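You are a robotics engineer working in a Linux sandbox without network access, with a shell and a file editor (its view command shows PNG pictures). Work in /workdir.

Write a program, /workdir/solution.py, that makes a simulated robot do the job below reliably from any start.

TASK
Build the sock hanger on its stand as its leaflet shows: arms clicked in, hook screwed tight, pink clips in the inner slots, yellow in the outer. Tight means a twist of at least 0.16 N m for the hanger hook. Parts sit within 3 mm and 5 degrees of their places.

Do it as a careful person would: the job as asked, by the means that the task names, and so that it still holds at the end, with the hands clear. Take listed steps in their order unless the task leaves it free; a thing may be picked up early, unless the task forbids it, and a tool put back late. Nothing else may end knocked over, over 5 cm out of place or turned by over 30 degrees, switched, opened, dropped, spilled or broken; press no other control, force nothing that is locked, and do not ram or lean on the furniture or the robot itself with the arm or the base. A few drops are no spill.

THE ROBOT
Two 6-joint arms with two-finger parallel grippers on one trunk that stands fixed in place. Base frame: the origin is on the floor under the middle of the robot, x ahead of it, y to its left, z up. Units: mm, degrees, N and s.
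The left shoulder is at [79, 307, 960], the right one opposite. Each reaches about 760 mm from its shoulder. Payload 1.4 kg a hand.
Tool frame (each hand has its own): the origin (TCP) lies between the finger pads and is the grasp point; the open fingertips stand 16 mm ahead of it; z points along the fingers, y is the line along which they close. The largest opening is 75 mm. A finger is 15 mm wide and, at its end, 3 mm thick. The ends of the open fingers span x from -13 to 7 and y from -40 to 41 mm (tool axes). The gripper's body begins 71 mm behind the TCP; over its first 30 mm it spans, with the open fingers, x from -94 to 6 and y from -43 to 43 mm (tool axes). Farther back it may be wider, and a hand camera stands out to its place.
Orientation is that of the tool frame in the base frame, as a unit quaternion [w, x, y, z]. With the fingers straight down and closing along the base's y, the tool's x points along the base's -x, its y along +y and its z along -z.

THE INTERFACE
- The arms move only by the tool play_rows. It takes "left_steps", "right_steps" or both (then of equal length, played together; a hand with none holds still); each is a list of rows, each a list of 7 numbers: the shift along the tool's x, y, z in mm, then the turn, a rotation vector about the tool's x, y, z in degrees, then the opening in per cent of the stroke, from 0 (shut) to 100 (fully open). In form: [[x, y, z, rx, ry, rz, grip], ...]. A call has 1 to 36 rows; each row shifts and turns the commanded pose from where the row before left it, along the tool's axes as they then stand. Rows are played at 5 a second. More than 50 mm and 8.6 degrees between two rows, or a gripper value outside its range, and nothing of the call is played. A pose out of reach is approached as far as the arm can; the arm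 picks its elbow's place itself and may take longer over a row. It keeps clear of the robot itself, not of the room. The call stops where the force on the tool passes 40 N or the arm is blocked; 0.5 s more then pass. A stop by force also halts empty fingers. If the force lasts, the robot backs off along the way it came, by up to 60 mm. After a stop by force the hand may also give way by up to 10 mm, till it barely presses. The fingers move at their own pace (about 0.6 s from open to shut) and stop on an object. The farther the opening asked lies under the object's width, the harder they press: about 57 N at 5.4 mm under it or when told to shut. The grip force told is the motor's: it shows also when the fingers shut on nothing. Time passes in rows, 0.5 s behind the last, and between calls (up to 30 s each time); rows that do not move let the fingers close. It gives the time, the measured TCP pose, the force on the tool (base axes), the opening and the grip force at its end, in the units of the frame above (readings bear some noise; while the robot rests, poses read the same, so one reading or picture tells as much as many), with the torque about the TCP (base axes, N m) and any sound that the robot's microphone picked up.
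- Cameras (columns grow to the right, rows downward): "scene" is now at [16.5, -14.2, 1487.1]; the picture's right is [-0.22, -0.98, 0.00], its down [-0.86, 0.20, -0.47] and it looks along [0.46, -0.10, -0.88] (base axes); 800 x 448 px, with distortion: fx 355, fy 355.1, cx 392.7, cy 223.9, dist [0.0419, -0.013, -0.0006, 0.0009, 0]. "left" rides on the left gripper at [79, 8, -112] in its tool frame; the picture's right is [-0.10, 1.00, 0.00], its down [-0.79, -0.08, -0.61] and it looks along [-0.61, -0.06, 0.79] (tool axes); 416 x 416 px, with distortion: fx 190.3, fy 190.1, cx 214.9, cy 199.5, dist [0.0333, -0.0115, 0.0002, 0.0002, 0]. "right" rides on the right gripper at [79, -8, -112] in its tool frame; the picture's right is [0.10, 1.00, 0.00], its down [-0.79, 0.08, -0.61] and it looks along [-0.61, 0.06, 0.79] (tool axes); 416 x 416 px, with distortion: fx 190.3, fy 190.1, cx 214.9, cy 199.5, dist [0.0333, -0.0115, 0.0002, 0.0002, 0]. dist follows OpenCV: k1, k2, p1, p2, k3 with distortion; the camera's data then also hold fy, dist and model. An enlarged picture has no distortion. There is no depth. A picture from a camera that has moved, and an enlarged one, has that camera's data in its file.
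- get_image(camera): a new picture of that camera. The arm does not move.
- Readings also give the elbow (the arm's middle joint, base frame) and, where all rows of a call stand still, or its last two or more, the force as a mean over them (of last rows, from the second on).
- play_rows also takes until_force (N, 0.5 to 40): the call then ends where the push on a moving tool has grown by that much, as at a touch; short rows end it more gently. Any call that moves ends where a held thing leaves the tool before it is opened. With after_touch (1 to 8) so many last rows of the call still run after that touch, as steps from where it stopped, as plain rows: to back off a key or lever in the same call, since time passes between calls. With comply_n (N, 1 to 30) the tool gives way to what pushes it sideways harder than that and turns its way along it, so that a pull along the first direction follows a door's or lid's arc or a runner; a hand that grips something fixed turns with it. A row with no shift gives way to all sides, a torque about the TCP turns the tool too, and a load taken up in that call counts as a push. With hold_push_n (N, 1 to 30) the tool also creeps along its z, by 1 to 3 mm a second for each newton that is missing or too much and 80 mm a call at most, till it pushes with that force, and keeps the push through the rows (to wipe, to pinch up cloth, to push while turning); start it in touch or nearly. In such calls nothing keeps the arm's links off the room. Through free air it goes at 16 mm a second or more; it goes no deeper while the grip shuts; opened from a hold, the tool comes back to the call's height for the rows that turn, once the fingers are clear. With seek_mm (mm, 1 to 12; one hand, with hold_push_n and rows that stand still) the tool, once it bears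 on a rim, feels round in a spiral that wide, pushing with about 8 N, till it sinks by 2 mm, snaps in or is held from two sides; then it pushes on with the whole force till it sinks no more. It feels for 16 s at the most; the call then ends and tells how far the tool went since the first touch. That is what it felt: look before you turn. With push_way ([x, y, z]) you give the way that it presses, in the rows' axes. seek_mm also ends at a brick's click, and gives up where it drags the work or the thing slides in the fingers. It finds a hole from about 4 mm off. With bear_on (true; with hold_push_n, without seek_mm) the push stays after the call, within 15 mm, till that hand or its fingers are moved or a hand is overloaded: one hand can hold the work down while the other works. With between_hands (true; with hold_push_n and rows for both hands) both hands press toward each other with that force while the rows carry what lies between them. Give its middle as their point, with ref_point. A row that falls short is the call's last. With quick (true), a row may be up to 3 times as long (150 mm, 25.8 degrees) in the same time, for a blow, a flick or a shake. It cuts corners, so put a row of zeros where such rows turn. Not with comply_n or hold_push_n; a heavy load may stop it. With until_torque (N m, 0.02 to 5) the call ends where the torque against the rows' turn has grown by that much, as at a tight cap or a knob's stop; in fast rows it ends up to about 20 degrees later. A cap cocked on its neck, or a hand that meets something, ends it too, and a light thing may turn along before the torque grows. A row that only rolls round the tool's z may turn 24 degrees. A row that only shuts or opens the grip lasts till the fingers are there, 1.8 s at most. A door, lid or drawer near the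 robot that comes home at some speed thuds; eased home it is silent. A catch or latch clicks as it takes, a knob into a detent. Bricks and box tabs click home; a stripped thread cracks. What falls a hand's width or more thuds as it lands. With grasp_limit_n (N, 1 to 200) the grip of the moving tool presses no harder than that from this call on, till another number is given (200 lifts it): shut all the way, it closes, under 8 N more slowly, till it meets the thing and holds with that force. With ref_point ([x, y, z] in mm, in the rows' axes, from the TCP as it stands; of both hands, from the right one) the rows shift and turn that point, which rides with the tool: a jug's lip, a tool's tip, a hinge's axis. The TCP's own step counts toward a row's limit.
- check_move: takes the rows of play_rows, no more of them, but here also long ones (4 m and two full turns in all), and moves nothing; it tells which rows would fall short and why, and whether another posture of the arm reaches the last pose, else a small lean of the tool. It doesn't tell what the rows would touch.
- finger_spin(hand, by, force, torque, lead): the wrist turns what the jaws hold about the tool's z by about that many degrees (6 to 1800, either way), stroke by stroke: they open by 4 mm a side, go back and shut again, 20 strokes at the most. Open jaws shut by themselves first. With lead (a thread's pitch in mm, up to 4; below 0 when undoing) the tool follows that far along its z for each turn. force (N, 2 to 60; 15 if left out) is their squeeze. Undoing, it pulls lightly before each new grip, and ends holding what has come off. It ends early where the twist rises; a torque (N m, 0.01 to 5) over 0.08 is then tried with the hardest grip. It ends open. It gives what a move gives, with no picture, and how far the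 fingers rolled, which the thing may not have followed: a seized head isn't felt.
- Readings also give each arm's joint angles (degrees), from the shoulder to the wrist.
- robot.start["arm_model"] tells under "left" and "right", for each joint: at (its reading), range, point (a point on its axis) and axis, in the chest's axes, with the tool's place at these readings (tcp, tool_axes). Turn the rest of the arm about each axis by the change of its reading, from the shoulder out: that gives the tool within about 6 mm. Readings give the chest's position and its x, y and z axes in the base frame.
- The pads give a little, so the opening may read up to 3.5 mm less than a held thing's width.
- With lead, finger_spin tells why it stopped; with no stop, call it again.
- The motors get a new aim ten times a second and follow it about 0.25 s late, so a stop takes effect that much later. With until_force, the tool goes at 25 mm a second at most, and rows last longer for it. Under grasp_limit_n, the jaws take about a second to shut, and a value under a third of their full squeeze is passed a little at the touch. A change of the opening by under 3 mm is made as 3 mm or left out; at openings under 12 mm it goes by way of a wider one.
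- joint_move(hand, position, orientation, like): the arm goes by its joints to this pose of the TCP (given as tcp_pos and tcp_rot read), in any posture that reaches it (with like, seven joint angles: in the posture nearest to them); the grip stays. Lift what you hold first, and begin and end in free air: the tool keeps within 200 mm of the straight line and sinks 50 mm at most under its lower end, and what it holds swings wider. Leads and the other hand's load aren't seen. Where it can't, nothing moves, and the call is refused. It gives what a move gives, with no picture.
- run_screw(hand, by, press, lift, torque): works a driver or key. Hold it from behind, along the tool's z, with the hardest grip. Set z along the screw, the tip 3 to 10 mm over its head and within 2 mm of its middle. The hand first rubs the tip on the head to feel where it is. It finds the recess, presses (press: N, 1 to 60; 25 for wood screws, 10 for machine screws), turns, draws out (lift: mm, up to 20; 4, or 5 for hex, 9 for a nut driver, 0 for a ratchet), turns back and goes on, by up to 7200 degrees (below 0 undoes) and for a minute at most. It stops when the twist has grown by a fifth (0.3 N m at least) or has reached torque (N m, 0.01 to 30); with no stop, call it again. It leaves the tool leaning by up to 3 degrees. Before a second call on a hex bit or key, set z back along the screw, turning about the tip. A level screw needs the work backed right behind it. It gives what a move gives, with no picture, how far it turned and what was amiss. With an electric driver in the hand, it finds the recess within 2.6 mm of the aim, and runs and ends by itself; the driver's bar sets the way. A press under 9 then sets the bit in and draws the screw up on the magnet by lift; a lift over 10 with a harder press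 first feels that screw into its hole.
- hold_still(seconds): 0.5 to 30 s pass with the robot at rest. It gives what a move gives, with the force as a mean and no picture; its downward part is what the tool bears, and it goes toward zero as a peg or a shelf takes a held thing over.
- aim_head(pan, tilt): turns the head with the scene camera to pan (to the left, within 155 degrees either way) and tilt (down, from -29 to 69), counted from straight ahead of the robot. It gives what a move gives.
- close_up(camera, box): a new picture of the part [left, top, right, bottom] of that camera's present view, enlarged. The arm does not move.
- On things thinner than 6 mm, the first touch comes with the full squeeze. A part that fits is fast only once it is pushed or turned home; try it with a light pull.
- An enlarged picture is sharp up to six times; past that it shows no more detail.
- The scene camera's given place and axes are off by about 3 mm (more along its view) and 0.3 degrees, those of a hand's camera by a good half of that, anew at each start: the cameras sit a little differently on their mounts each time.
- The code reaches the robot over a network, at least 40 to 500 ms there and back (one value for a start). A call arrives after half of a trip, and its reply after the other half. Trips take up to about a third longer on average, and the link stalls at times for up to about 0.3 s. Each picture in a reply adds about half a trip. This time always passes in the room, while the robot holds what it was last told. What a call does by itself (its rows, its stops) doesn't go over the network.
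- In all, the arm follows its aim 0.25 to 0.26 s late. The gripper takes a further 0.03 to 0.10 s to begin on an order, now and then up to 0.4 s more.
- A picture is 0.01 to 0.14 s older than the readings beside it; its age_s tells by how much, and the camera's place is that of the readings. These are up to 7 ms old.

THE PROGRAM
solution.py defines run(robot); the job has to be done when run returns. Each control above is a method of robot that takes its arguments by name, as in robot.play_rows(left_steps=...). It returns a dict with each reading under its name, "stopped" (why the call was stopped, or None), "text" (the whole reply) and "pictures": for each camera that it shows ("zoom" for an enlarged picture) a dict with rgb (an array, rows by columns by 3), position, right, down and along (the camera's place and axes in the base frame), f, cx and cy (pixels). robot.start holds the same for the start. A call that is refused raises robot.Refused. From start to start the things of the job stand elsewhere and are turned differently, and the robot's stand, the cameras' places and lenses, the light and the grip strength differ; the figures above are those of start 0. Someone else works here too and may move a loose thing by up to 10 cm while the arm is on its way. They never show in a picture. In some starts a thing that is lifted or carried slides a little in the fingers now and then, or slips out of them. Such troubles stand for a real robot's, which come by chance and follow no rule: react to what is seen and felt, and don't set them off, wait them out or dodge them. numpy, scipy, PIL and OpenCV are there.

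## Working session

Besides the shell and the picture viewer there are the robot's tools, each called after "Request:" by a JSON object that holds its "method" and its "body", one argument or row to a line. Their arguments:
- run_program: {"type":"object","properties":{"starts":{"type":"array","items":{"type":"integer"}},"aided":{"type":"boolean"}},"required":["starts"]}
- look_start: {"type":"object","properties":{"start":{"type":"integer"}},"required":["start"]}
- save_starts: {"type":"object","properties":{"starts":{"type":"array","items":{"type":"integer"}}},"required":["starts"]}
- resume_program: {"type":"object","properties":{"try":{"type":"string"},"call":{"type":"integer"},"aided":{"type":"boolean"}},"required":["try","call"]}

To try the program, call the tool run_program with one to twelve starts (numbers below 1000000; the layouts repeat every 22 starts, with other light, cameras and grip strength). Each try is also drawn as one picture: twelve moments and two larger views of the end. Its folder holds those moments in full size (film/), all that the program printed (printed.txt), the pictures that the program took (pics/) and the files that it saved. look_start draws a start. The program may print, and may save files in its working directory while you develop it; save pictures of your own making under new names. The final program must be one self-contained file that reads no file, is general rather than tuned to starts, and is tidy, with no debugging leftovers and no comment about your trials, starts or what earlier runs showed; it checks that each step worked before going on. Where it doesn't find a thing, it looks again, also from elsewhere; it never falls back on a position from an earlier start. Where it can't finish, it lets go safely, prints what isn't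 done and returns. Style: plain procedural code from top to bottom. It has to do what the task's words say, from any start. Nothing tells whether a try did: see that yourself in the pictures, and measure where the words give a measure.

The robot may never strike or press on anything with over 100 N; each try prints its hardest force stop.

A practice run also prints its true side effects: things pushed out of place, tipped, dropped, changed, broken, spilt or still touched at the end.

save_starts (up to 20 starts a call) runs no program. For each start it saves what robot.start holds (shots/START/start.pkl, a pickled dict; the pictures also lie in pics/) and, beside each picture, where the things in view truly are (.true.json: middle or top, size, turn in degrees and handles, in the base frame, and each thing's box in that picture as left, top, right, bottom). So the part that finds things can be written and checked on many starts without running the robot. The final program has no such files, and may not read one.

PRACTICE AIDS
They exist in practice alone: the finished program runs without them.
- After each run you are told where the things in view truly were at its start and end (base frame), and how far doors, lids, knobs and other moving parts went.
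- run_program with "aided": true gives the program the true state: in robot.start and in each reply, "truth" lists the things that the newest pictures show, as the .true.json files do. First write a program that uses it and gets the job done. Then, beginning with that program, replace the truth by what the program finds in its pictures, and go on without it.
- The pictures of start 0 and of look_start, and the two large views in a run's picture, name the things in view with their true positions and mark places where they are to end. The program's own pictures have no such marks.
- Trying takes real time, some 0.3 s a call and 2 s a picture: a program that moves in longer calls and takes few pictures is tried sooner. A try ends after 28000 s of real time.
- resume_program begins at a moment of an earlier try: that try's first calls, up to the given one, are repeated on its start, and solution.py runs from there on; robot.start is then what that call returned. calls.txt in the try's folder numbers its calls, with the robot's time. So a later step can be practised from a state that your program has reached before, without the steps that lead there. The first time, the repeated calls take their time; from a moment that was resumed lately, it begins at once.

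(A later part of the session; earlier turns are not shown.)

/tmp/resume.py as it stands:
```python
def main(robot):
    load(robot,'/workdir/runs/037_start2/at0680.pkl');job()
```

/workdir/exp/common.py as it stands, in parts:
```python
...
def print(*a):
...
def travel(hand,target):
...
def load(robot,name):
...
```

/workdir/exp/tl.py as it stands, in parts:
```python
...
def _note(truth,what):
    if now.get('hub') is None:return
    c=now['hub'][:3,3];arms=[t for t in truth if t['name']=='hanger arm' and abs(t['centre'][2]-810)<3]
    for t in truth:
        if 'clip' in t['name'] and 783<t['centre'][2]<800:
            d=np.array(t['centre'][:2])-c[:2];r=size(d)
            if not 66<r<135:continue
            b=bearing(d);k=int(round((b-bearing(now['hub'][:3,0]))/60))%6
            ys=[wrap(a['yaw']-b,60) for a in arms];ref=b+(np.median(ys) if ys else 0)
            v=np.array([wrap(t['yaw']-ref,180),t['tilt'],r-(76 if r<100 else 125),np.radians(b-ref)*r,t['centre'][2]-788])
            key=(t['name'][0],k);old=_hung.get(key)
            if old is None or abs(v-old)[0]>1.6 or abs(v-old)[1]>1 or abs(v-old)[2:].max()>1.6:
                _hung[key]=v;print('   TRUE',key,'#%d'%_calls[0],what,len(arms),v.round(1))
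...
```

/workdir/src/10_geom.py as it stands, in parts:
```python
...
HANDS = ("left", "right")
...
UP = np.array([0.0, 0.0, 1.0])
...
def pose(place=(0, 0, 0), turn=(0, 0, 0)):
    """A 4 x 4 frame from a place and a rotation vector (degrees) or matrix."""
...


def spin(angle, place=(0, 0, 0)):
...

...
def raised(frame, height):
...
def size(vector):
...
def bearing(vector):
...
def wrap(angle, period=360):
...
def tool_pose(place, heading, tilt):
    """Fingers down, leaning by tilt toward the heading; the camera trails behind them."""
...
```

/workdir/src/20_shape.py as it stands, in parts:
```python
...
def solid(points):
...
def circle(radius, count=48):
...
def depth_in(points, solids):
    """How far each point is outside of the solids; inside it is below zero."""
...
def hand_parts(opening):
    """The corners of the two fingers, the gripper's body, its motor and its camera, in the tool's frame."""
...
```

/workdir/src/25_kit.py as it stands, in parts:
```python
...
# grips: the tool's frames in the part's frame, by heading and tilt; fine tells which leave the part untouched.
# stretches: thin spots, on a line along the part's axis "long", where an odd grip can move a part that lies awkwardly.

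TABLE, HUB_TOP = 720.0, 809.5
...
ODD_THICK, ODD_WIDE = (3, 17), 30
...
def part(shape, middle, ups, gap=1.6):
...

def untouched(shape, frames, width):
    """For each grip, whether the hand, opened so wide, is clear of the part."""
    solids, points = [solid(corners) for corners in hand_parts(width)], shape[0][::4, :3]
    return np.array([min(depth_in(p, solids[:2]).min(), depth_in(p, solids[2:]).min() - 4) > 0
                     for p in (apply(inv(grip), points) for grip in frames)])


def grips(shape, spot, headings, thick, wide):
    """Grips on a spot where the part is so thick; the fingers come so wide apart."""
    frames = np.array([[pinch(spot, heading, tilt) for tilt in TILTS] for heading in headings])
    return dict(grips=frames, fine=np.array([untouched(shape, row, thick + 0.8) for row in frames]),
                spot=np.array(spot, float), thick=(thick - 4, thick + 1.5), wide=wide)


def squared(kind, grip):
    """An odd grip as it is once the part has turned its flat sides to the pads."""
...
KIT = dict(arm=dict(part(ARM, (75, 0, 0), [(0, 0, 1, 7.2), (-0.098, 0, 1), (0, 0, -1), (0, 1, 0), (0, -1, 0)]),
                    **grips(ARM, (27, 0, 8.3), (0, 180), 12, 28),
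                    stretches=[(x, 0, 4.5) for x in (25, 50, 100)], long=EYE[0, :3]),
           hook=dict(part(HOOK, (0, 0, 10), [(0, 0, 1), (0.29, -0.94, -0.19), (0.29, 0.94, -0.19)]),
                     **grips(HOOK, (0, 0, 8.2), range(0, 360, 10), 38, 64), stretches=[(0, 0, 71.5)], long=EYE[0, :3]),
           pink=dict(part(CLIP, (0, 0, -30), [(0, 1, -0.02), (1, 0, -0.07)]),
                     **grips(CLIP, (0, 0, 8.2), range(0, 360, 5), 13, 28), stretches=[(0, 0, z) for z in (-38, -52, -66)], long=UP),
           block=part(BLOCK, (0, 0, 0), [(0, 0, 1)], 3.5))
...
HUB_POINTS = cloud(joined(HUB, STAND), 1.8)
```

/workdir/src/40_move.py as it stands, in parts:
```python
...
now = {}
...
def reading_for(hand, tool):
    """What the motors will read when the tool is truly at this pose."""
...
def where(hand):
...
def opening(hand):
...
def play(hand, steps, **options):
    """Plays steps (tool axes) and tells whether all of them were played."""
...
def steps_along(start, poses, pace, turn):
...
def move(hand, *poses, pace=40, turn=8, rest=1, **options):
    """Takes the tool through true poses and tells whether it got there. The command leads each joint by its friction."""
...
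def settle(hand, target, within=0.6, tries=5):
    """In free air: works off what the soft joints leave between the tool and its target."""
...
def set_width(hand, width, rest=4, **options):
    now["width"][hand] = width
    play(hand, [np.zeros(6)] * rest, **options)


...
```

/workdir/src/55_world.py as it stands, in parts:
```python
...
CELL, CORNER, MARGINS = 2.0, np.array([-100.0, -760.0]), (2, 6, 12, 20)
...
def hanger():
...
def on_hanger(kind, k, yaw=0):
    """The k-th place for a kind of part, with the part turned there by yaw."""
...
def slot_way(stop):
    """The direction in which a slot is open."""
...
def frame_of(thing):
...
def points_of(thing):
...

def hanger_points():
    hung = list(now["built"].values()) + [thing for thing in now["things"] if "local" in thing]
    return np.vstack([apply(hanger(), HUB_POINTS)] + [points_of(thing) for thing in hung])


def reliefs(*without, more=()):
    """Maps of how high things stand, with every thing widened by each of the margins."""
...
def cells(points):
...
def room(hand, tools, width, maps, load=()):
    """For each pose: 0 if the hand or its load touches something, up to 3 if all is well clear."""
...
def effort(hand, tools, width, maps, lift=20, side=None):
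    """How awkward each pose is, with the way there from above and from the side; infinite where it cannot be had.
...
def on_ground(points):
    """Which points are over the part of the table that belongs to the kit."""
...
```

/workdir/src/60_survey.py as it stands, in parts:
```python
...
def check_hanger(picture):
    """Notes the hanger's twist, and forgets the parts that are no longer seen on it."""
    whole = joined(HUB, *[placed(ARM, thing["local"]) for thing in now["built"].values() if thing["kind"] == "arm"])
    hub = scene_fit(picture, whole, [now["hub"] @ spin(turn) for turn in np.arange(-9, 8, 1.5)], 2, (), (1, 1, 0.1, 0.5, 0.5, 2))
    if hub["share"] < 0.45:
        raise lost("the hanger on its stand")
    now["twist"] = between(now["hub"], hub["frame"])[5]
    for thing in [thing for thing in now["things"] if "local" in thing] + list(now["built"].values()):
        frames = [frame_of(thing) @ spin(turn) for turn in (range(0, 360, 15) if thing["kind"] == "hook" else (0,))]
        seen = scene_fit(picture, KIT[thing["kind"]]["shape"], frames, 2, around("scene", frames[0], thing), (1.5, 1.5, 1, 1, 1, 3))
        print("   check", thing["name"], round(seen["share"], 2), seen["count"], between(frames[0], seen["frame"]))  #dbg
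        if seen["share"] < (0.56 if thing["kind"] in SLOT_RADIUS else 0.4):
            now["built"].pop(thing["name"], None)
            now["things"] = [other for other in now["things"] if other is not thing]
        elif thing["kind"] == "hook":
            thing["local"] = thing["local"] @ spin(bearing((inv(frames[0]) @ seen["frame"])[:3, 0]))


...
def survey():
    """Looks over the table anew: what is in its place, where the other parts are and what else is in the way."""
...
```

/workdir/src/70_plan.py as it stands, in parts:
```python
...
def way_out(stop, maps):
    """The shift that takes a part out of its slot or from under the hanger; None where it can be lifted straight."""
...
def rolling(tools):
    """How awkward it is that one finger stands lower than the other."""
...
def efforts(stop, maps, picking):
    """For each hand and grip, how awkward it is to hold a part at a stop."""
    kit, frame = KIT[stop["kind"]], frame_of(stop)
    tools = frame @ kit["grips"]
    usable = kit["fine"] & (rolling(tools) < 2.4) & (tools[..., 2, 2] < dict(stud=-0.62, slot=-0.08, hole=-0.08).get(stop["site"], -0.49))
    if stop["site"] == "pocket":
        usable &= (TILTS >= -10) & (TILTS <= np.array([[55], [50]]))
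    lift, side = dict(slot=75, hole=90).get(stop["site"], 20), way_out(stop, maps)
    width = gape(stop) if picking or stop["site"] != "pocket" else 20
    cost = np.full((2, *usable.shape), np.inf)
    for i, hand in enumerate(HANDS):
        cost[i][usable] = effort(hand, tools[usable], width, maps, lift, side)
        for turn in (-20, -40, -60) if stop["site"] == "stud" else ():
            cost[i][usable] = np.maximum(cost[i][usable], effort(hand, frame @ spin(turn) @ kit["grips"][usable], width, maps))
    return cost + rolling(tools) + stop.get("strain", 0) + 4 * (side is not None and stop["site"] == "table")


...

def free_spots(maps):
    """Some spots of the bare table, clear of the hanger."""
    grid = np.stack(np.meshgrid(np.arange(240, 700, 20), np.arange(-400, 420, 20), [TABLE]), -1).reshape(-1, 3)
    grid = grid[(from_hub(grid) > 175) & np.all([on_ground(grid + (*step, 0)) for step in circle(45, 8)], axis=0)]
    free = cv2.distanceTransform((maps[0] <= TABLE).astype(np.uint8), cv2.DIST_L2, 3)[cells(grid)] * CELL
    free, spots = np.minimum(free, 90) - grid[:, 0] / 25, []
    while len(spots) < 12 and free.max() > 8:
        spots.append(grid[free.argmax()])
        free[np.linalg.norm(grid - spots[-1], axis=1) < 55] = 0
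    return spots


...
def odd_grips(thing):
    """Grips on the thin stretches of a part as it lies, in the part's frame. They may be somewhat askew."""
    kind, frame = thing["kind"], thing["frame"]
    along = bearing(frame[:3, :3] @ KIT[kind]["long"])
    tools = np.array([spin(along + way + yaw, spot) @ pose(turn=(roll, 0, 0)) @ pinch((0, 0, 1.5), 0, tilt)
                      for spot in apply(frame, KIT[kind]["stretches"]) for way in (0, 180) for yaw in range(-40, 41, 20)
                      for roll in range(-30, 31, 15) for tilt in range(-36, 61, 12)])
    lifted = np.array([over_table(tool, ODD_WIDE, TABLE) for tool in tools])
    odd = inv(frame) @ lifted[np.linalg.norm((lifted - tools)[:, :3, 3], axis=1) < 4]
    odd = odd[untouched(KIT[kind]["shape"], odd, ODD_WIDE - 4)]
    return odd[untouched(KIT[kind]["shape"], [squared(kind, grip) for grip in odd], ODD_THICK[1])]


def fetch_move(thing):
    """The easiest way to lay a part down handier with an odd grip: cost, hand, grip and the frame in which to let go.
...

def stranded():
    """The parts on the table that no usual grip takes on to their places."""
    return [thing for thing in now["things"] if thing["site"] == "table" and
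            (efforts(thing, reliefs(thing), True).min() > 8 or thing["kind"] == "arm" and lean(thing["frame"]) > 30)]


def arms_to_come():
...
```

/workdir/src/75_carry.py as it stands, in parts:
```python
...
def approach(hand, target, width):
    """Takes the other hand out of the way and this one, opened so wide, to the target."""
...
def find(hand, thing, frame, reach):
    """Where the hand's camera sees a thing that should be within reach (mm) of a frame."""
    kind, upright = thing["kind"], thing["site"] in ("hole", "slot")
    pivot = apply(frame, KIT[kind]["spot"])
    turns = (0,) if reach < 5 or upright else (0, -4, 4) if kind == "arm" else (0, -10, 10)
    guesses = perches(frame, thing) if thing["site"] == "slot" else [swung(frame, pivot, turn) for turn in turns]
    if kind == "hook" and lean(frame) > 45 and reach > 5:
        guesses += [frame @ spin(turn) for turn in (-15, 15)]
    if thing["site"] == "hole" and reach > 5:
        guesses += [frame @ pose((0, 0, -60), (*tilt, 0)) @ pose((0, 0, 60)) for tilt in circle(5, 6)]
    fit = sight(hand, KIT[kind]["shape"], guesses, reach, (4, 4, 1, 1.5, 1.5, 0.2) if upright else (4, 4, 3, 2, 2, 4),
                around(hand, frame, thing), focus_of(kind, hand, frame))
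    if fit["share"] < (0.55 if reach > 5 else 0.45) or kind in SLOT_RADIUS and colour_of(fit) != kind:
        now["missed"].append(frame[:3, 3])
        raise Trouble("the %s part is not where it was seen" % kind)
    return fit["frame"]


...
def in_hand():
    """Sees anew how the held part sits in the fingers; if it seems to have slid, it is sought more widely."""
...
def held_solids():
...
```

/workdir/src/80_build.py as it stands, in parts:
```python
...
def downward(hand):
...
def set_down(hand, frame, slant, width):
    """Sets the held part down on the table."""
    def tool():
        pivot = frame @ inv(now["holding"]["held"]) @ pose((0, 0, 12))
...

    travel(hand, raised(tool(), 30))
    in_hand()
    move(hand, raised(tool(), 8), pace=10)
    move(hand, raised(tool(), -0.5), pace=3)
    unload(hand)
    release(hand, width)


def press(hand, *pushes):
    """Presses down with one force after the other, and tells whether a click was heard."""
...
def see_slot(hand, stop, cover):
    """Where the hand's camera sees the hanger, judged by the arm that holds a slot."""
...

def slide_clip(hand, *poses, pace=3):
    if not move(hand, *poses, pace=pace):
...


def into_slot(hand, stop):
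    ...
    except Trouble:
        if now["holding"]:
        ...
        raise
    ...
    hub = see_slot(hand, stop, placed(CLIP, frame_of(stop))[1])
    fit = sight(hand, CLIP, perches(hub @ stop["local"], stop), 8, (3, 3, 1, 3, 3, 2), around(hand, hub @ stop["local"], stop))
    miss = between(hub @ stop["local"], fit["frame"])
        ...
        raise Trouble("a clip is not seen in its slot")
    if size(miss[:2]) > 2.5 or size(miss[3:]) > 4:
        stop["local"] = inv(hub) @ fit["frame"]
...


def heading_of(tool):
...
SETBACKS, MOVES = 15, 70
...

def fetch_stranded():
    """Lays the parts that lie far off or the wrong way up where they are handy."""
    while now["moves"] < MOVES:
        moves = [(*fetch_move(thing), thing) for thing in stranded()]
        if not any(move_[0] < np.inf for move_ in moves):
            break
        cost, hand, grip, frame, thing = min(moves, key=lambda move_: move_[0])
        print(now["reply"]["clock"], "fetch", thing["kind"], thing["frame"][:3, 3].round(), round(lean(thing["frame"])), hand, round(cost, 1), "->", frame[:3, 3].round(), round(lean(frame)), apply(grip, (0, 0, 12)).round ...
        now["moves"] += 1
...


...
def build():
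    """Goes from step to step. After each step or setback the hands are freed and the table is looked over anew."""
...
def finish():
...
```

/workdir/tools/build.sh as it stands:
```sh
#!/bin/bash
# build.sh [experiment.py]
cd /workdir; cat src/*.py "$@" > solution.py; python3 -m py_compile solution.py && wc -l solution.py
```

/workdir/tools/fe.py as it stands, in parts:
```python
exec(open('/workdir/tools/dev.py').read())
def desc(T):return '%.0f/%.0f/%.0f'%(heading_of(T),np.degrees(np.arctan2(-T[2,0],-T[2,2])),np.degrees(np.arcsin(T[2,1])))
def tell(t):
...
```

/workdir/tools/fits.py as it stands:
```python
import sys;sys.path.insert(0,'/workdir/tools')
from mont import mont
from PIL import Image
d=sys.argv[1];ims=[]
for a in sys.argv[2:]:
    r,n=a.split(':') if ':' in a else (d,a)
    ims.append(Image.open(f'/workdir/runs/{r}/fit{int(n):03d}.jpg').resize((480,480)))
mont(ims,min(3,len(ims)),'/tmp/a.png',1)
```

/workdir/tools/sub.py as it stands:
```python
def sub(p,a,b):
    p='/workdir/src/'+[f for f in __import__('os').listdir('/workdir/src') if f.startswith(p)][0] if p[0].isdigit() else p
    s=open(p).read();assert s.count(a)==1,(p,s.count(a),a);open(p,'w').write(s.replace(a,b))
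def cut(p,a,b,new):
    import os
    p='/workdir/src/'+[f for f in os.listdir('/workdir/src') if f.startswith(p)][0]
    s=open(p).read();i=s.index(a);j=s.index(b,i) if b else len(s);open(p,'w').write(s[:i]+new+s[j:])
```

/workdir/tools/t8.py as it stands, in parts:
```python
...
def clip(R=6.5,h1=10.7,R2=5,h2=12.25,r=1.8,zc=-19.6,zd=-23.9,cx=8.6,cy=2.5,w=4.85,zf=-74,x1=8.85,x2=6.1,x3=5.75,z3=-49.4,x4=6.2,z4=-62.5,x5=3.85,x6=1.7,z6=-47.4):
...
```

```bash
cd /workdir; cp -r src src_c11; cat > /tmp/e.py <<'E'
import sys;sys.path.insert(0,'/workdir/tools')
from sub import *
sub('55','''def hanger_points():
    hung = list(now["built"].values()) + [thing for thing in now["things"] if "local" in thing]
    return np.vstack([apply(hanger(), HUB_POINTS)] + [points_of(thing) for thing in hung])
''','''def hung():
    return [thing for thing in now["things"] if "local" in thing] + list(now["built"].values())


def hanger_points():
    return np.vstack([apply(hanger(), HUB_POINTS)] + [points_of(thing) for thing in hung()])
''')
sub('60','''    for thing in [thing for thing in now["things"] if "local" in thing] + list(now["built"].values()):
''','''    for thing in hung():
''')
sub('25','''stretches=[(x, 0, 4.5) for x in (25, 50, 100)]''','''stretches=[(x, 0, 4.5) for x in (21, 40, 56, 84, 100, 118, 131)]''')
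sub('25','''stretches=[(0, 0, 71.5)]''','''stretches=[(0, 0, 6), (0, 0, 71.5)]''')
sub('25','''for z in (-38, -52, -66)]''','''for z in (5, -38, -52, -66)]''')
sub('25','''# stretches: thin spots, on a line along the part's axis "long", where an odd grip can move a part that lies awkwardly.''','''# stretches: spots where an odd grip or a fingertip can move a part that lies awkwardly; it is thin across its axis "long".''')
sub('25','''def untouched(shape, frames, width):
    """For each grip, whether the hand, opened so wide, is clear of the part."""
    solids, points = [solid(corners) for corners in hand_parts(width)], shape[0][::4, :3]
    return np.array([min(depth_in(p, solids[:2]).min(), depth_in(p, solids[2:]).min() - 4) > 0
                     for p in (apply(inv(grip), points) for grip in frames)])
''','''def untouched(points, tools, width, margin=0):
    """For each of the tool's poses, whether the hand, opened so wide, is clear of some points."""
    solids = [solid(corners) for corners in hand_parts(width)]
    return np.array([min(depth_in(p, solids[:2]).min(), depth_in(p, solids[2:]).min() - 4) > margin
                     for p in (apply(inv(tool), points) for tool in tools)], bool)
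''')
sub('25','untouched(shape, row, thick + 0.8)','untouched(shape[0][::4, :3], row, thick + 0.8)')
sub('70','''    odd = odd[untouched(KIT[kind]["shape"], odd, ODD_WIDE - 4)]
    return odd[untouched(KIT[kind]["shape"], [squared(kind, grip) for grip in odd], ODD_THICK[1])]
''','''    odd = odd[untouched(outline, odd, ODD_WIDE - 4)]
    return odd[untouched(outline, [squared(kind, grip) for grip in odd], ODD_THICK[1])]
''')
sub('70','''    along = bearing(frame[:3, :3] @ KIT[kind]["long"])
''','''    along, outline = bearing(frame[:3, :3] @ KIT[kind]["long"]), KIT[kind]["shape"][0][::4, :3]
''')
sub('70','''def free_spots(maps):''','''def elbow_room(maps):
    """A map of how far it is to the nearest thing."""
    return cv2.distanceTransform((maps[0] <= TABLE).astype(np.uint8), cv2.DIST_L2, 3) * CELL


def free_spots(maps):''')
sub('70','''    free = cv2.distanceTransform((maps[0] <= TABLE).astype(np.uint8), cv2.DIST_L2, 3)[cells(grid)] * CELL
    free, spots = np.minimum(free, 90) - grid[:, 0] / 25, []
''','''    free, spots = np.minimum(elbow_room(maps)[cells(grid)], 90) - grid[:, 0] / 25, []
''')
sub('70','''def stranded():''','''def drag_shifts(thing, floor):
    """The shifts that take a part into the open, with their costs; the best come first."""
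    points = apply(thing["frame"], KIT[thing["kind"]]["points"])
    free, shifts = elbow_room(reliefs(thing, more=arms_to_come())).clip(None, 50), []
    for way in np.c_[circle(1, 24), np.zeros(24)]:
        snags = 0
        for distance in range(10, 170, 10):
            moved = points + way * distance
            snags += (floor[0][cells(moved)] > moved[:, 2] + 3).mean()
            if distance > 20 and on_ground(moved).mean() >= on_ground(points).mean():
                gain = free[cells(moved)].mean() - free[cells(points)].mean() - way[0] * distance / 20
                shifts.append((40 * snags + distance / 40 - gain / 3, way * distance))
    return sorted(shifts, key=lambda shift: shift[0])[:60]


def drag_move(thing):
    """The easiest way to draw a part into the open under the shut fingertips: cost, hand, first pose and shift.

    The fingers may reach under the hanger; they go in by the way on which they come out."""
    points, maps, floor = points_of(thing), reliefs(thing), reliefs(thing, *hung())
    above = np.vstack([apply(hanger(), HUB_POINTS[::90])] + [apply(frame_of(it), KIT[it["kind"]]["points"][::3]) for it in hung()])
    tops = [(*spot[:2], points[np.linalg.norm(points[:, :2] - spot[:2], axis=1) < 5, 2].max())
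            for spot in apply(thing["frame"], KIT[thing["kind"]]["stretches"])]
    tools = np.array([spin(heading, top) @ pose(turn=(roll, 0, 0)) @ tool_pose((0, 0, 0), 0, tilt) @ pose((0, 0, -14.5)) for top in tops
                      for heading in range(-150, 151, 15) for roll in range(-40, 41, 20) for tilt in range(-36, 61, 12)])
    best, shifts = (np.inf,), drag_shifts(thing, floor)
    for hand in HANDS:
        starts = effort(hand, tools, 0, floor) + 2 * rolling(tools) + (tools[:, 2, 3] - points[:, 2].min()) / 10
        rows = np.flatnonzero(starts < np.inf)
        rows = rows[untouched(above, tools[rows], 0, 3)]
        rows = rows[np.argsort(starts[rows])[:150]]
        for cost, shift in shifts:
            if cost + starts[rows].min(initial=np.inf) < best[0]:
                total = cost + starts[rows] + effort(hand, pose(shift) @ tools[rows], 0, maps)
                for i in np.argsort(total)[:20]:
                    line = np.array([raised(pose(shift * share), up) @ tools[rows[i]] for share in np.arange(0, 1, 10 / size(shift)) for up in (0, 12)])
                    if total[i] < best[0] and room(hand, line, 0, floor).all() and untouched(above, line, 0, 2).all():
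                        best = total[i], hand, tools[rows[i]], shift
    return best


def stranded():''')
sub('80','''def fetch_stranded():
    """Lays the parts that lie far off or the wrong way up where they are handy."""
    while now["moves"] < MOVES:
        moves = [(*fetch_move(thing), thing) for thing in stranded()]
        if not any(move_[0] < np.inf for move_ in moves):
            break
        cost, hand, grip, frame, thing = min(moves, key=lambda move_: move_[0])
''','''def drag(thing, hand, first, shift):
    """Draws a part over the table under the shut fingertips."""
    print(now["reply"]["clock"], "drag", thing["kind"], thing["frame"][:3, 3].round(), hand, apply(inv(thing["frame"]) @ first, (0, 0, 16)).round(), round(heading_of(first)), first[2, 1:3], shift)  #dbg
    now["shunned"].append((hand, first))
    approach(hand, pose(shift + 25 * UP) @ first, 0)
    if move(hand, pose(shift + 12 * UP) @ first, raised(first, 12), pace=10):
        try:
            tip = apply(first, (0, 0, 16))
            seen = apply(find(hand, thing, thing["frame"], 12) @ inv(thing["frame"]), tip)
            settle(hand, pose(seen - tip + 5 * UP) @ first, 1, 3)
            press(hand, 4)
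            start = where(hand)
            steps = steps_along(reading_for(hand, start), [reading_for(hand, pose(shift) @ start)], 4, 8)
            play(hand, steps, hold_push_n=4, push_way=downward(hand))
        except Trouble as trouble:
            print("Setback:", trouble)
    move(hand, raised(where(hand), 10), pose(shift + 12 * UP) @ first, pose(shift + 40 * UP) @ first, pace=10)


def fetch_stranded():
    """Brings the parts that lie far off, shut in or the wrong way up to where they are handy."""
    while now["moves"] < MOVES:
        moves = [(*fetch_move(thing), thing) for thing in stranded()]
        if not any(move_[0] < 45 for move_ in moves):
            drags = [(*drag_move(thing), thing) for thing in stranded()]
            if any(move_[0] < np.inf for move_ in drags):
                cost, hand, first, shift, thing = min(drags, key=lambda move_: move_[0])
                now["moves"] += 1
                drag(thing, hand, first, shift)
                survey()
                continue
        if not any(move_[0] < np.inf for move_ in moves):
            break
        cost, hand, grip, frame, thing = min(moves, key=lambda move_: move_[0])
''')
E
python3 /tmp/e.py; cat > tools/dr.py <<'E'
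exec(open('/workdir/tools/fe.py').read().split("if __name__")[0])
def tell2(t):
    t0=time.time();m=drag_move(t)
    print('   drag',*['NONE'] if m[0]==np.inf else (round(m[0],1),m[1],apply(inv(t['frame'])@m[2],(0,0,16)).round(),desc(m[2]),m[3].round()),round(time.time()-t0))
if __name__=='__main__':
  for a in sys.argv[1:]:
    r,c=a.split(':');now.clear();now.update(pickle.load(open(f'/workdir/runs/{r}/at{int(c):04d}.pkl','rb')));print(a)
    for t in stranded():tell(t);tell2(t)
E
python3 tools/dr.py 042_start39:303 042_start39:355 042_start39:379 042_start42:290 042_start42:387 041_start15:587 041_start12:1765 041_start16:1202 2>&1 | tail -40; ls runs/041_start1{3,5,6}/at* | tail -50 | sed 's/.*start//;s/.pkl//' | tr '\n' ' '
```

```text
042_start39:303
arm [475. -30. 734.] 6 usual inf NONE 2
   drag -4.2 right [117.   1.   8.] 30/48/0 [-140.    0.    0.] 2
042_start39:355
arm [475. -30. 734.] 6 usual inf NONE 2
   drag -0.6 right [130.   1.   8.] 30/48/0 [-139.  -80.    0.] 2
042_start39:379
arm [468. -28. 745.] 11 usual inf NONE 2
   drag -6.7 right [130.   1.   8.] 30/48/0 [-139.  -80.    0.] 1
042_start42:290
arm [ 464. -332.  729.] 90 usual inf 30.3 left [131.  -2.   4.] -43/36/0 -> [ 437. -188.  738.] [-0.1  -0.4   0.91] -52/49/-65 2
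   drag -8.3 left [130. -11.   4.] -60/48/0 [-78.  45.   0.] 2
042_start42:387
arm [ 464. -332.  729.] 90 usual inf 32.0 left [131.  -4.   6.] -43/36/15 -> [ 377. -268.  738.] [-0.1  -0.4   0.91] -52/46/-65 2
   drag -8.3 right [130. -11.   5.] 105/-36/0 [-78.  45.   0.] 2
Traceback (most recent call last):
  File "/workdir/tools/dr.py", line 7, in <module>
    r,c=a.split(':');now.clear();now.update(pickle.load(open(f'/workdir/runs/{r}/at{int(c):04d}.pkl','rb')));print(a)
                                                        ~~~~^^^^^^^^^^^^^^^^^^^^^^^^^^^^^^^^^^^^^^^^^^^^^^
FileNotFoundError: [Errno 2] No such file or directory: '/workdir/runs/041_start15/at0587.pkl'
15/at0864 15/at0900 15/at0940 15/at0964 15/at0988 15/at1012 15/at1036 15/at1060 15/at1084 15/at1108 16/at0228 16/at0309 16/at0327 16/at0362 16/at0395 16/at0422 16/at0455 16/at0474 16/at0509 16/at0528 16/at0578 16/at0621 16/at0648 16/at0672 16/at0675 16/at0688 16/at0710 16/at0730 16/at1004 16/at1042 16/at1077 16/at1119 16/at1143 16/at1177 16/at1212 16/at1247 16/at1285 16/at1333 16/at1369 16/at1409 16/at1448 16/at1484 16/at1520 16/at1556 16/at1599 16/at1614 16/at1640 16/at1723 16/at1747 16/at1793 
```

```bash
cd /workdir; python3 tools/fits.py 042_start43 205 206 207 208 215 216
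```

```text
(no output)
```

View /tmp/a.png

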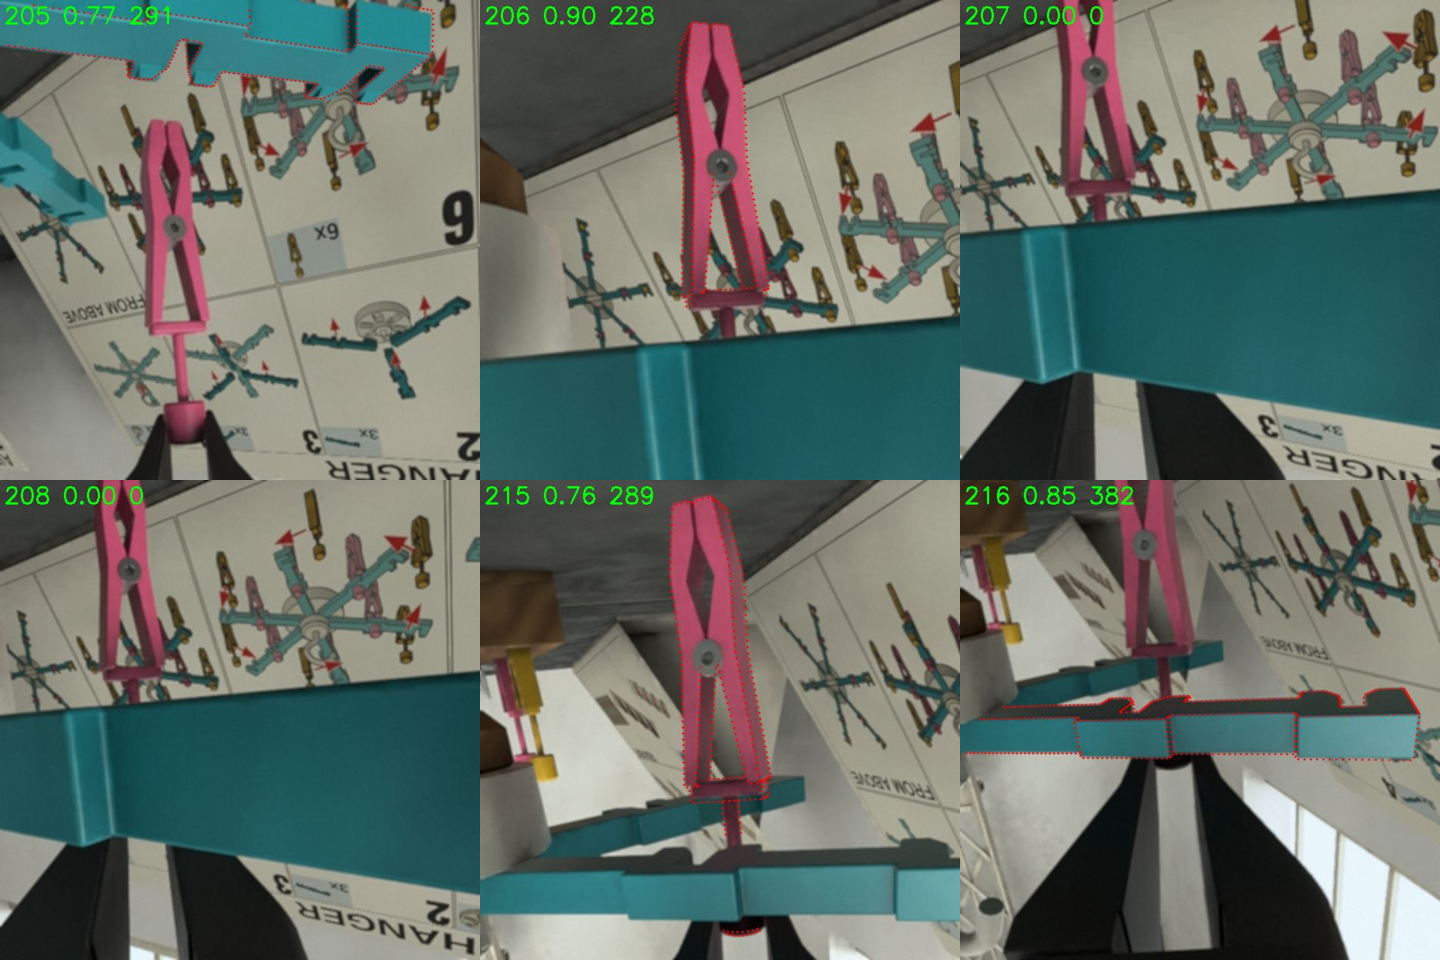

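```bash
cd /workdir; cat > /tmp/e.py <<'E'
import sys;sys.path.insert(0,'/workdir/tools')
from sub import *
sub('70','''    return cost + rolling(tools) + stop.get("strain", 0) + 4 * (side is not None and stop["site"] == "table")
''','''    edge_on = (stop["site"] == "slot") * (abs(tools[..., 2, :] @ (79, 0, -112, 1) - HUB_TOP + 1) < 12)
    return cost + rolling(tools) + 4 * edge_on + stop.get("strain", 0) + 4 * (side is not None and stop["site"] == "table")
''')
sub('75','''    if thing["site"] == "hole" and reach > 5:
        guesses += [frame @ pose((0, 0, -60), (*tilt, 0)) @ pose((0, 0, 60)) for tilt in circle(5, 6)]
''','''    if thing["site"] == "hole":
        guesses = [frame @ pose((0, 0, -65), (*tilt, 0)) @ pose((0, 0, 65)) for tilt in itertools.product((0, -3, 3), range(-12, 13, 3))]
''')
sub('75','''    now["width"][hand] = width
    travel(hand, target)
''','''    if opening(hand) > width + 20:
        set_width(hand, width, 3)
    now["width"][hand] = width
    travel(hand, target)
''')
sub('75','''    in_hand()
    return True
''','''    if thing["site"] == "slot":
        out_of_slot(hand, thing)
    in_hand()
    return True
''')
sub('80','''def slide_clip(''','''def out_of_slot(hand, stop):
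    """Draws a held clip on until it is clear of its arm, which may follow it as far as the hanger has play, and lifts it."""
    clear, seat, now["twist"] = way_out(stop, None) @ slot_way(stop), on_hanger(*stop["name"])["local"], 0
    try:
        for _ in range(5):
            short = clear - (where(hand) @ now["holding"]["held"] - see_slot(hand, stop, held_solids()) @ seat)[:3, 3] @ slot_way(stop)
            print("out", round(short, 1), round(now["twist"], 1))  #dbg
            if short < 1:
                break
            move(hand, pose(slot_way(stop) * (short + 1.5)) @ where(hand), pace=4)
    except Trouble:
        move(hand, pose(slot_way(stop) * 15) @ where(hand), pace=4)
    move(hand, raised(where(hand), 75), pace=12)


def slide_clip(''')
sub('80','''8, (3, 3, 1, 3, 3, 2), around''','''8, (3, 3, 0.3, 3, 3, 2), around''')
sub('80','''    if size(miss[:2]) > 2.5 or size(miss[3:]) > 4:''','''    if size(miss[:2]) > 2.5 or size(miss[3:5]) > 7 or abs(miss[5]) > 4:''')
sub('exp/tl.py','''            ys=[wrap(a['yaw']-b,60) for a in arms];ref=b+(np.median(ys) if ys else 0)
            v=np.array([wrap(t['yaw']-ref,180),t['tilt'],r-(76 if r<100 else 125),np.radians(b-ref)*r,t['centre'][2]-788])
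''','''            own=[a for a in arms if abs(wrap(a['yaw']-b))<28]
            if not own:continue
            ref=own[0]['yaw'];p=apply(inv(spin(ref,own[0]['centre'])),t['centre'])+(75.5,-1.5,0)
            v=np.array([wrap(t['yaw']-ref,180),t['tilt'],p[0]-(76 if r<100 else 125),p[1],t['centre'][2]-788])
            if v[4]>1 and abs(v[0])<5:continue
''')
sub('exp/tl.py',"abs(v-old)[0]>1.6 or abs(v-old)[1]>1 or abs(v-old)[2:].max()>1.6","abs(v-old)[0]>2.1 or abs(v-old)[1]>2 or abs(v-old)[2:].max()>1.8")
E
python3 /tmp/e.py; cat > exp/one.py <<'E'
_next=next_step;_k=[0]
def next_step():
    _k[0]+=1
    if _k[0]>1:raise SystemExit
    _next()
def main(robot):
    load(robot,STATE)
    try:build()
    except SystemExit:pass
    finish()
E
cat > tools/one.sh <<'E'
#!/bin/bash
# one.sh RUN CALL [exp]: resume for one step of the leaflet
cd /workdir; printf "STATE='/workdir/runs/$1/at%04d.pkl'\n" $2 > /tmp/resume.py; tools/build.sh exp/common.py exp/one.py /tmp/resume.py "${@:3}"
E
chmod +x tools/one.sh; tools/one.sh 042_start39 355
```

```text
2351 solution.py
```

Request:
{"method": "resume_program", "body": {
  "try": "042_start39",
  "call": 355
}}

```text
start 39: the program ran to its end; ended at 799 s after 110 calls; force stops 0; side effects: none; picture: runs/043_start39/film.png
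truly, at the start (base frame, mm): hanger arm middle [323.0, 101.0, 738.0], turned -96.0 degrees; pink hanger clip middle [408.0, -250.0, 769.0], turned -59.0 degrees; yellow hanger clip middle [430.0, -288.0, 769.0], turned -59.0 degrees; hanger arm middle [371.0, 96.0, 738.0], turned -96.0 degrees; pink hanger clip middle [468.0, -266.0, 769.0], turned -59.0 degrees; yellow hanger clip middle [446.0, -228.0, 769.0], turned -59.0 degrees; hanger arm middle [418.0, 91.0, 738.0], turned -96.0 degrees; pink hanger clip middle [483.0, -205.0, 769.0], turned -59.0 degrees; yellow hanger clip middle [506.0, -243.0, 769.0], turned -59.0 degrees; hanger arm middle [466.0, 85.0, 738.0], turned -96.0 degrees; pink hanger clip middle [544.0, -221.0, 769.0], turned -59.0 degrees; yellow hanger clip middle [521.0, -183.0, 769.0], turned -59.0 degrees; hanger arm middle [514.0, 80.0, 738.0], turned -96.0 degrees; pink hanger clip middle [559.0, -160.0, 769.0], turned -59.0 degrees; yellow hanger clip middle [582.0, -198.0, 769.0], turned -59.0 degrees; hanger arm middle [561.0, 75.0, 738.0], turned -96.0 degrees
truly, at the end (base frame, mm): hanger arm middle [441.0, -31.0, 810.0], turned 150.0 degrees; pink hanger clip middle [421.0, -272.0, 769.0], turned -67.0 degrees; yellow hanger clip middle [438.0, -313.0, 769.0], turned -67.0 degrees; hanger arm middle [504.0, -146.0, 810.0], turned -90.0 degrees; pink hanger clip middle [478.0, -296.0, 769.0], turned -67.0 degrees; yellow hanger clip middle [462.0, -255.0, 769.0], turned -68.0 degrees; hanger arm middle [471.0, -103.0, 732.0], turned -85.0 degrees; pink hanger clip middle [503.0, -239.0, 769.0], turned -67.0 degrees; yellow hanger clip middle [520.0, -280.0, 769.0], turned -68.0 degrees; hanger arm middle [506.0, 5.0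, 810.0], turned 90.0 degrees; pink hanger clip middle [561.0, -263.0, 769.0], turned -67.0 degrees; yellow hanger clip middle [544.0, -222.0, 769.0], turned -67.0 degrees; hanger arm middle [571.0, -34.0, 810.0], turned 30.0 degrees; pink hanger clip middle [584.0, -205.0, 769.0], turned -67.0 degrees; yellow hanger clip middle [601.0, -246.0, 769.0], turned -67.0 degrees; hanger arm middle [439.0, -107.0, 810.0], turned -150.0 degrees
['Setback: no way was found to bring the next', 'Not done: 1 arm part(s) not in place, 1 hook']
calls 465 real 467 built 5
```

```bash
cd /workdir; grep -v '^   check\|leaflet\|scene hook\|scene block' runs/043_start39/log.txt | sed 's/  */ /g' | cut -c1-200 | head -60
```

```text
 way 6 [896, 911, 908, 908, 912, 956] 0.0
 lying scene arm [437 179] 0.34 0.0
 lying scene arm [417 39] 0.13 0.0
 placed ('arm', 5) 0.17 465 0.0 [-1.84 -1.33 -1.65 0.24 0.79 -0.97]
 way 8 [1011, 928, 915, 919, 917, 908] 1.0
 lying right arm [151 83] 0.44 0.92 [468. -28. 745.] [-0.2 0.01 0.98]
survey [('hook', [495.0, 191.0, 741.0], 101), ('arm', [468.0, -28.0, 745.0], 11)] 12 built 5 twist 0.1
block 0.6 [0. 0. 0.]
 way 27 [867, 908, 908, 907, 906, 907, 889, 809] 7.0
pushed r t 633.2 [ 432.26 -238.66 743.81] [-1.99 2.43 -0.69 0.82 -0.12 0.29] F [-0.1 2.8 0.7] op 0.0 
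 way 14 [804, 884, 918, 912, 912, 919, 964] 2.0
 lying scene arm [437 179] 0.34 0.0
 lying scene arm [417 39] 0.12 0.0
 placed ('arm', 5) 0.15 466 0.0 [-1.81 -1.36 -1.58 0.35 0.64 -0.95]
 way 8 [1013, 928, 915, 920, 917, 908] 1.0
 lying right arm [149 84] 0.44 0.91 [469. -30. 745.] [-0.19 0.02 0.98]
survey [('hook', [495.0, 191.0, 741.0], 101), ('arm', [469.0, -30.0, 745.0], 11)] 12 built 5 twist 0.1
block 2.8 [ 2.33 -0.09 0.93]
653.9 drag arm [469. -30. 745.] right [130. 1. 8.] 30 [ 0. -0.67] [-138.56 -80. 0. ]
 way 20 [865, 893, 901, 904, 902, 896, 884, 804] 3.0
 fit 1 find r 0.93 548 [-1.42 0.07 -0.11 -0.72 0.19 0.47]
 play#413 drag 4 r t 695.5 [ 480.14 -159.74 743.47] F [-1.9 -0.6 7.2] op 0.0 
 play#415 fetch_stranded 4 r t 704.9 [ 356.46 -238.11 730.83] F [5. 3.4 5. ] op 0.0 
 way 20 [764, 844, 903, 902, 902, 904, 984] 3.0
 lying scene arm [437 180] 0.27 0.0
 lying scene arm [417 39] 0.12 0.0
 placed ('arm', 5) 0.16 465 0.0 [-1.9 -1.46 -1.71 0.42 0.75 -0.64]
 way 8 [1012, 928, 915, 919, 917, 908] 1.0
 lying right arm [148 85] 0.46 0.91 [469. -26. 745.] [-0.19 0.02 0.98]
survey [('hook', [495.0, 191.0, 741.0], 101), ('arm', [469.0, -26.0, 745.0], 11)] 12 built 5 twist 0.1
--- call 438 real 407
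Setback: no way was found to bring the next arm part to its place
 way 6 [889, 916, 920, 918, 909, 989] 0.0
 lying scene arm [437 180] 0.27 0.0
 lying scene arm [417 39] 0.13 0.0
 placed ('arm', 5) 0.16 465 0.0 [-1.75 -1.34 -1.58 0.35 0.71 -1.1 ]
 way 8 [1009, 928, 915, 919, 917, 908] 1.0
 lying right arm [148 84] 0.45 0.9 [469. -27. 745.] [-0.19 0.02 0.98]
survey [('hook', [495.0, 191.0, 741.0], 101), ('arm', [469.0, -27.0, 745.0], 11)] 12 built 5 twist 0.1
 way 6 [893, 920, 924, 921, 913, 993] 0.0
Not done: 1 arm part(s) not in place, 1 hook part(s) not in place, 6 pink part(s) not in place, 6 yellow part(s) not in place, hook not tight
```

```bash
cd /workdir; python3 - <<'E'
exec(open('/workdir/tools/dev.py').read())
for f in sorted(glob.glob('runs/043_start39/sv*.pkl'))[-4:]+['runs/043_start39/at0438.pkl']:
    s=pickle.load(open(f,'rb'));print(f,s['hub'][:3,3],[(t['frame'][:3,3].round(1),apply(t['frame'],(130,0,9)).round(1)) for t in s['things'] if t['kind']=='arm'])
E
sed -n '50,66p' runs/043_start39/calls.txt; ls runs/043_start39/film; python3 tools/fits.py 043_start39 1
```

```text
runs/043_start39/sv0427.pkl [507.53 -69.2  809.5 ] [(array([469.3, -29.8, 745.3]), array([ 480.7, -158.6,  729.3]))]
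runs/043_start39/sv0438.pkl [507.53 -69.2  809.5 ] []
runs/043_start39/sv0451.pkl [507.53 -69.2  809.5 ] [(array([468.9, -26.2, 745.4]), array([ 479.9, -155. ,  729.1]))]
runs/043_start39/sv0462.pkl [507.53 -69.2  809.5 ] []
runs/043_start39/at0438.pkl [507.53 -69.2  809.5 ] [(array([468.9, -26.2, 745.4]), array([ 479.9, -155. ,  729.1]))]
50 59.7 s close_up
51 59.9 s close_up
52 76.3 s play_rows
53 77.7 s play_rows
54 81.1 s play_rows
55 82.9 s play_rows
56 89.8 s play_rows
57 90.0 s get_image
58 90.1 s close_up
59 90.3 s close_up
60 90.5 s close_up
61 90.7 s close_up
62 90.8 s close_up
63 91.0 s close_up
64 91.2 s close_up
65 91.4 s close_up
66 91.6 s close_up
00_0s.png
01_23s.png
02_58s.png
03_109s.png
04_160s.png
05_200s.png
06_301s.png
07_373s.png
08_527s.png
09_623s.png
10_759s.png
11_799s.png
```

View /tmp/a.png

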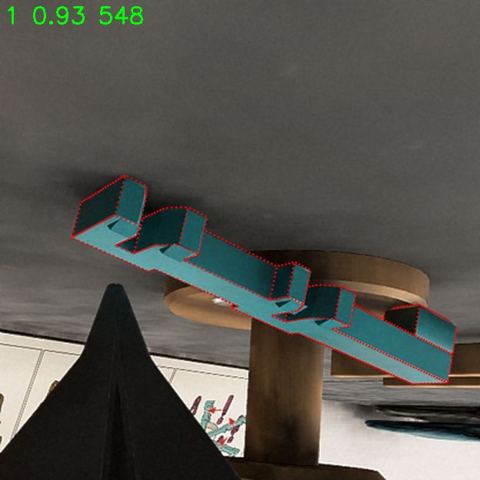

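```bash
cd /workdir; ls; wc -l src/*; ls runs | tail -20
```

```text
__pycache__
exp
pics
runs
shots
solution.py
src
src_c10
src_c11
src_c8
src_c9
start0
tools
   202 src/10_geom.py
   180 src/20_shape.py
    69 src/25_kit.py
   119 src/30_fit.py
   173 src/40_move.py
   114 src/50_start.py
   149 src/55_world.py
   300 src/60_survey.py
   279 src/70_plan.py
   199 src/75_carry.py
   485 src/80_build.py
  2269 total
040_start4
040_start6
040_start9
041_start0
041_start12
041_start13
041_start15
041_start16
041_start4
041_start6
041_start9
042_start24
042_start31
042_start33
042_start38
042_start39
042_start41
042_start42
042_start43
043_start39
```

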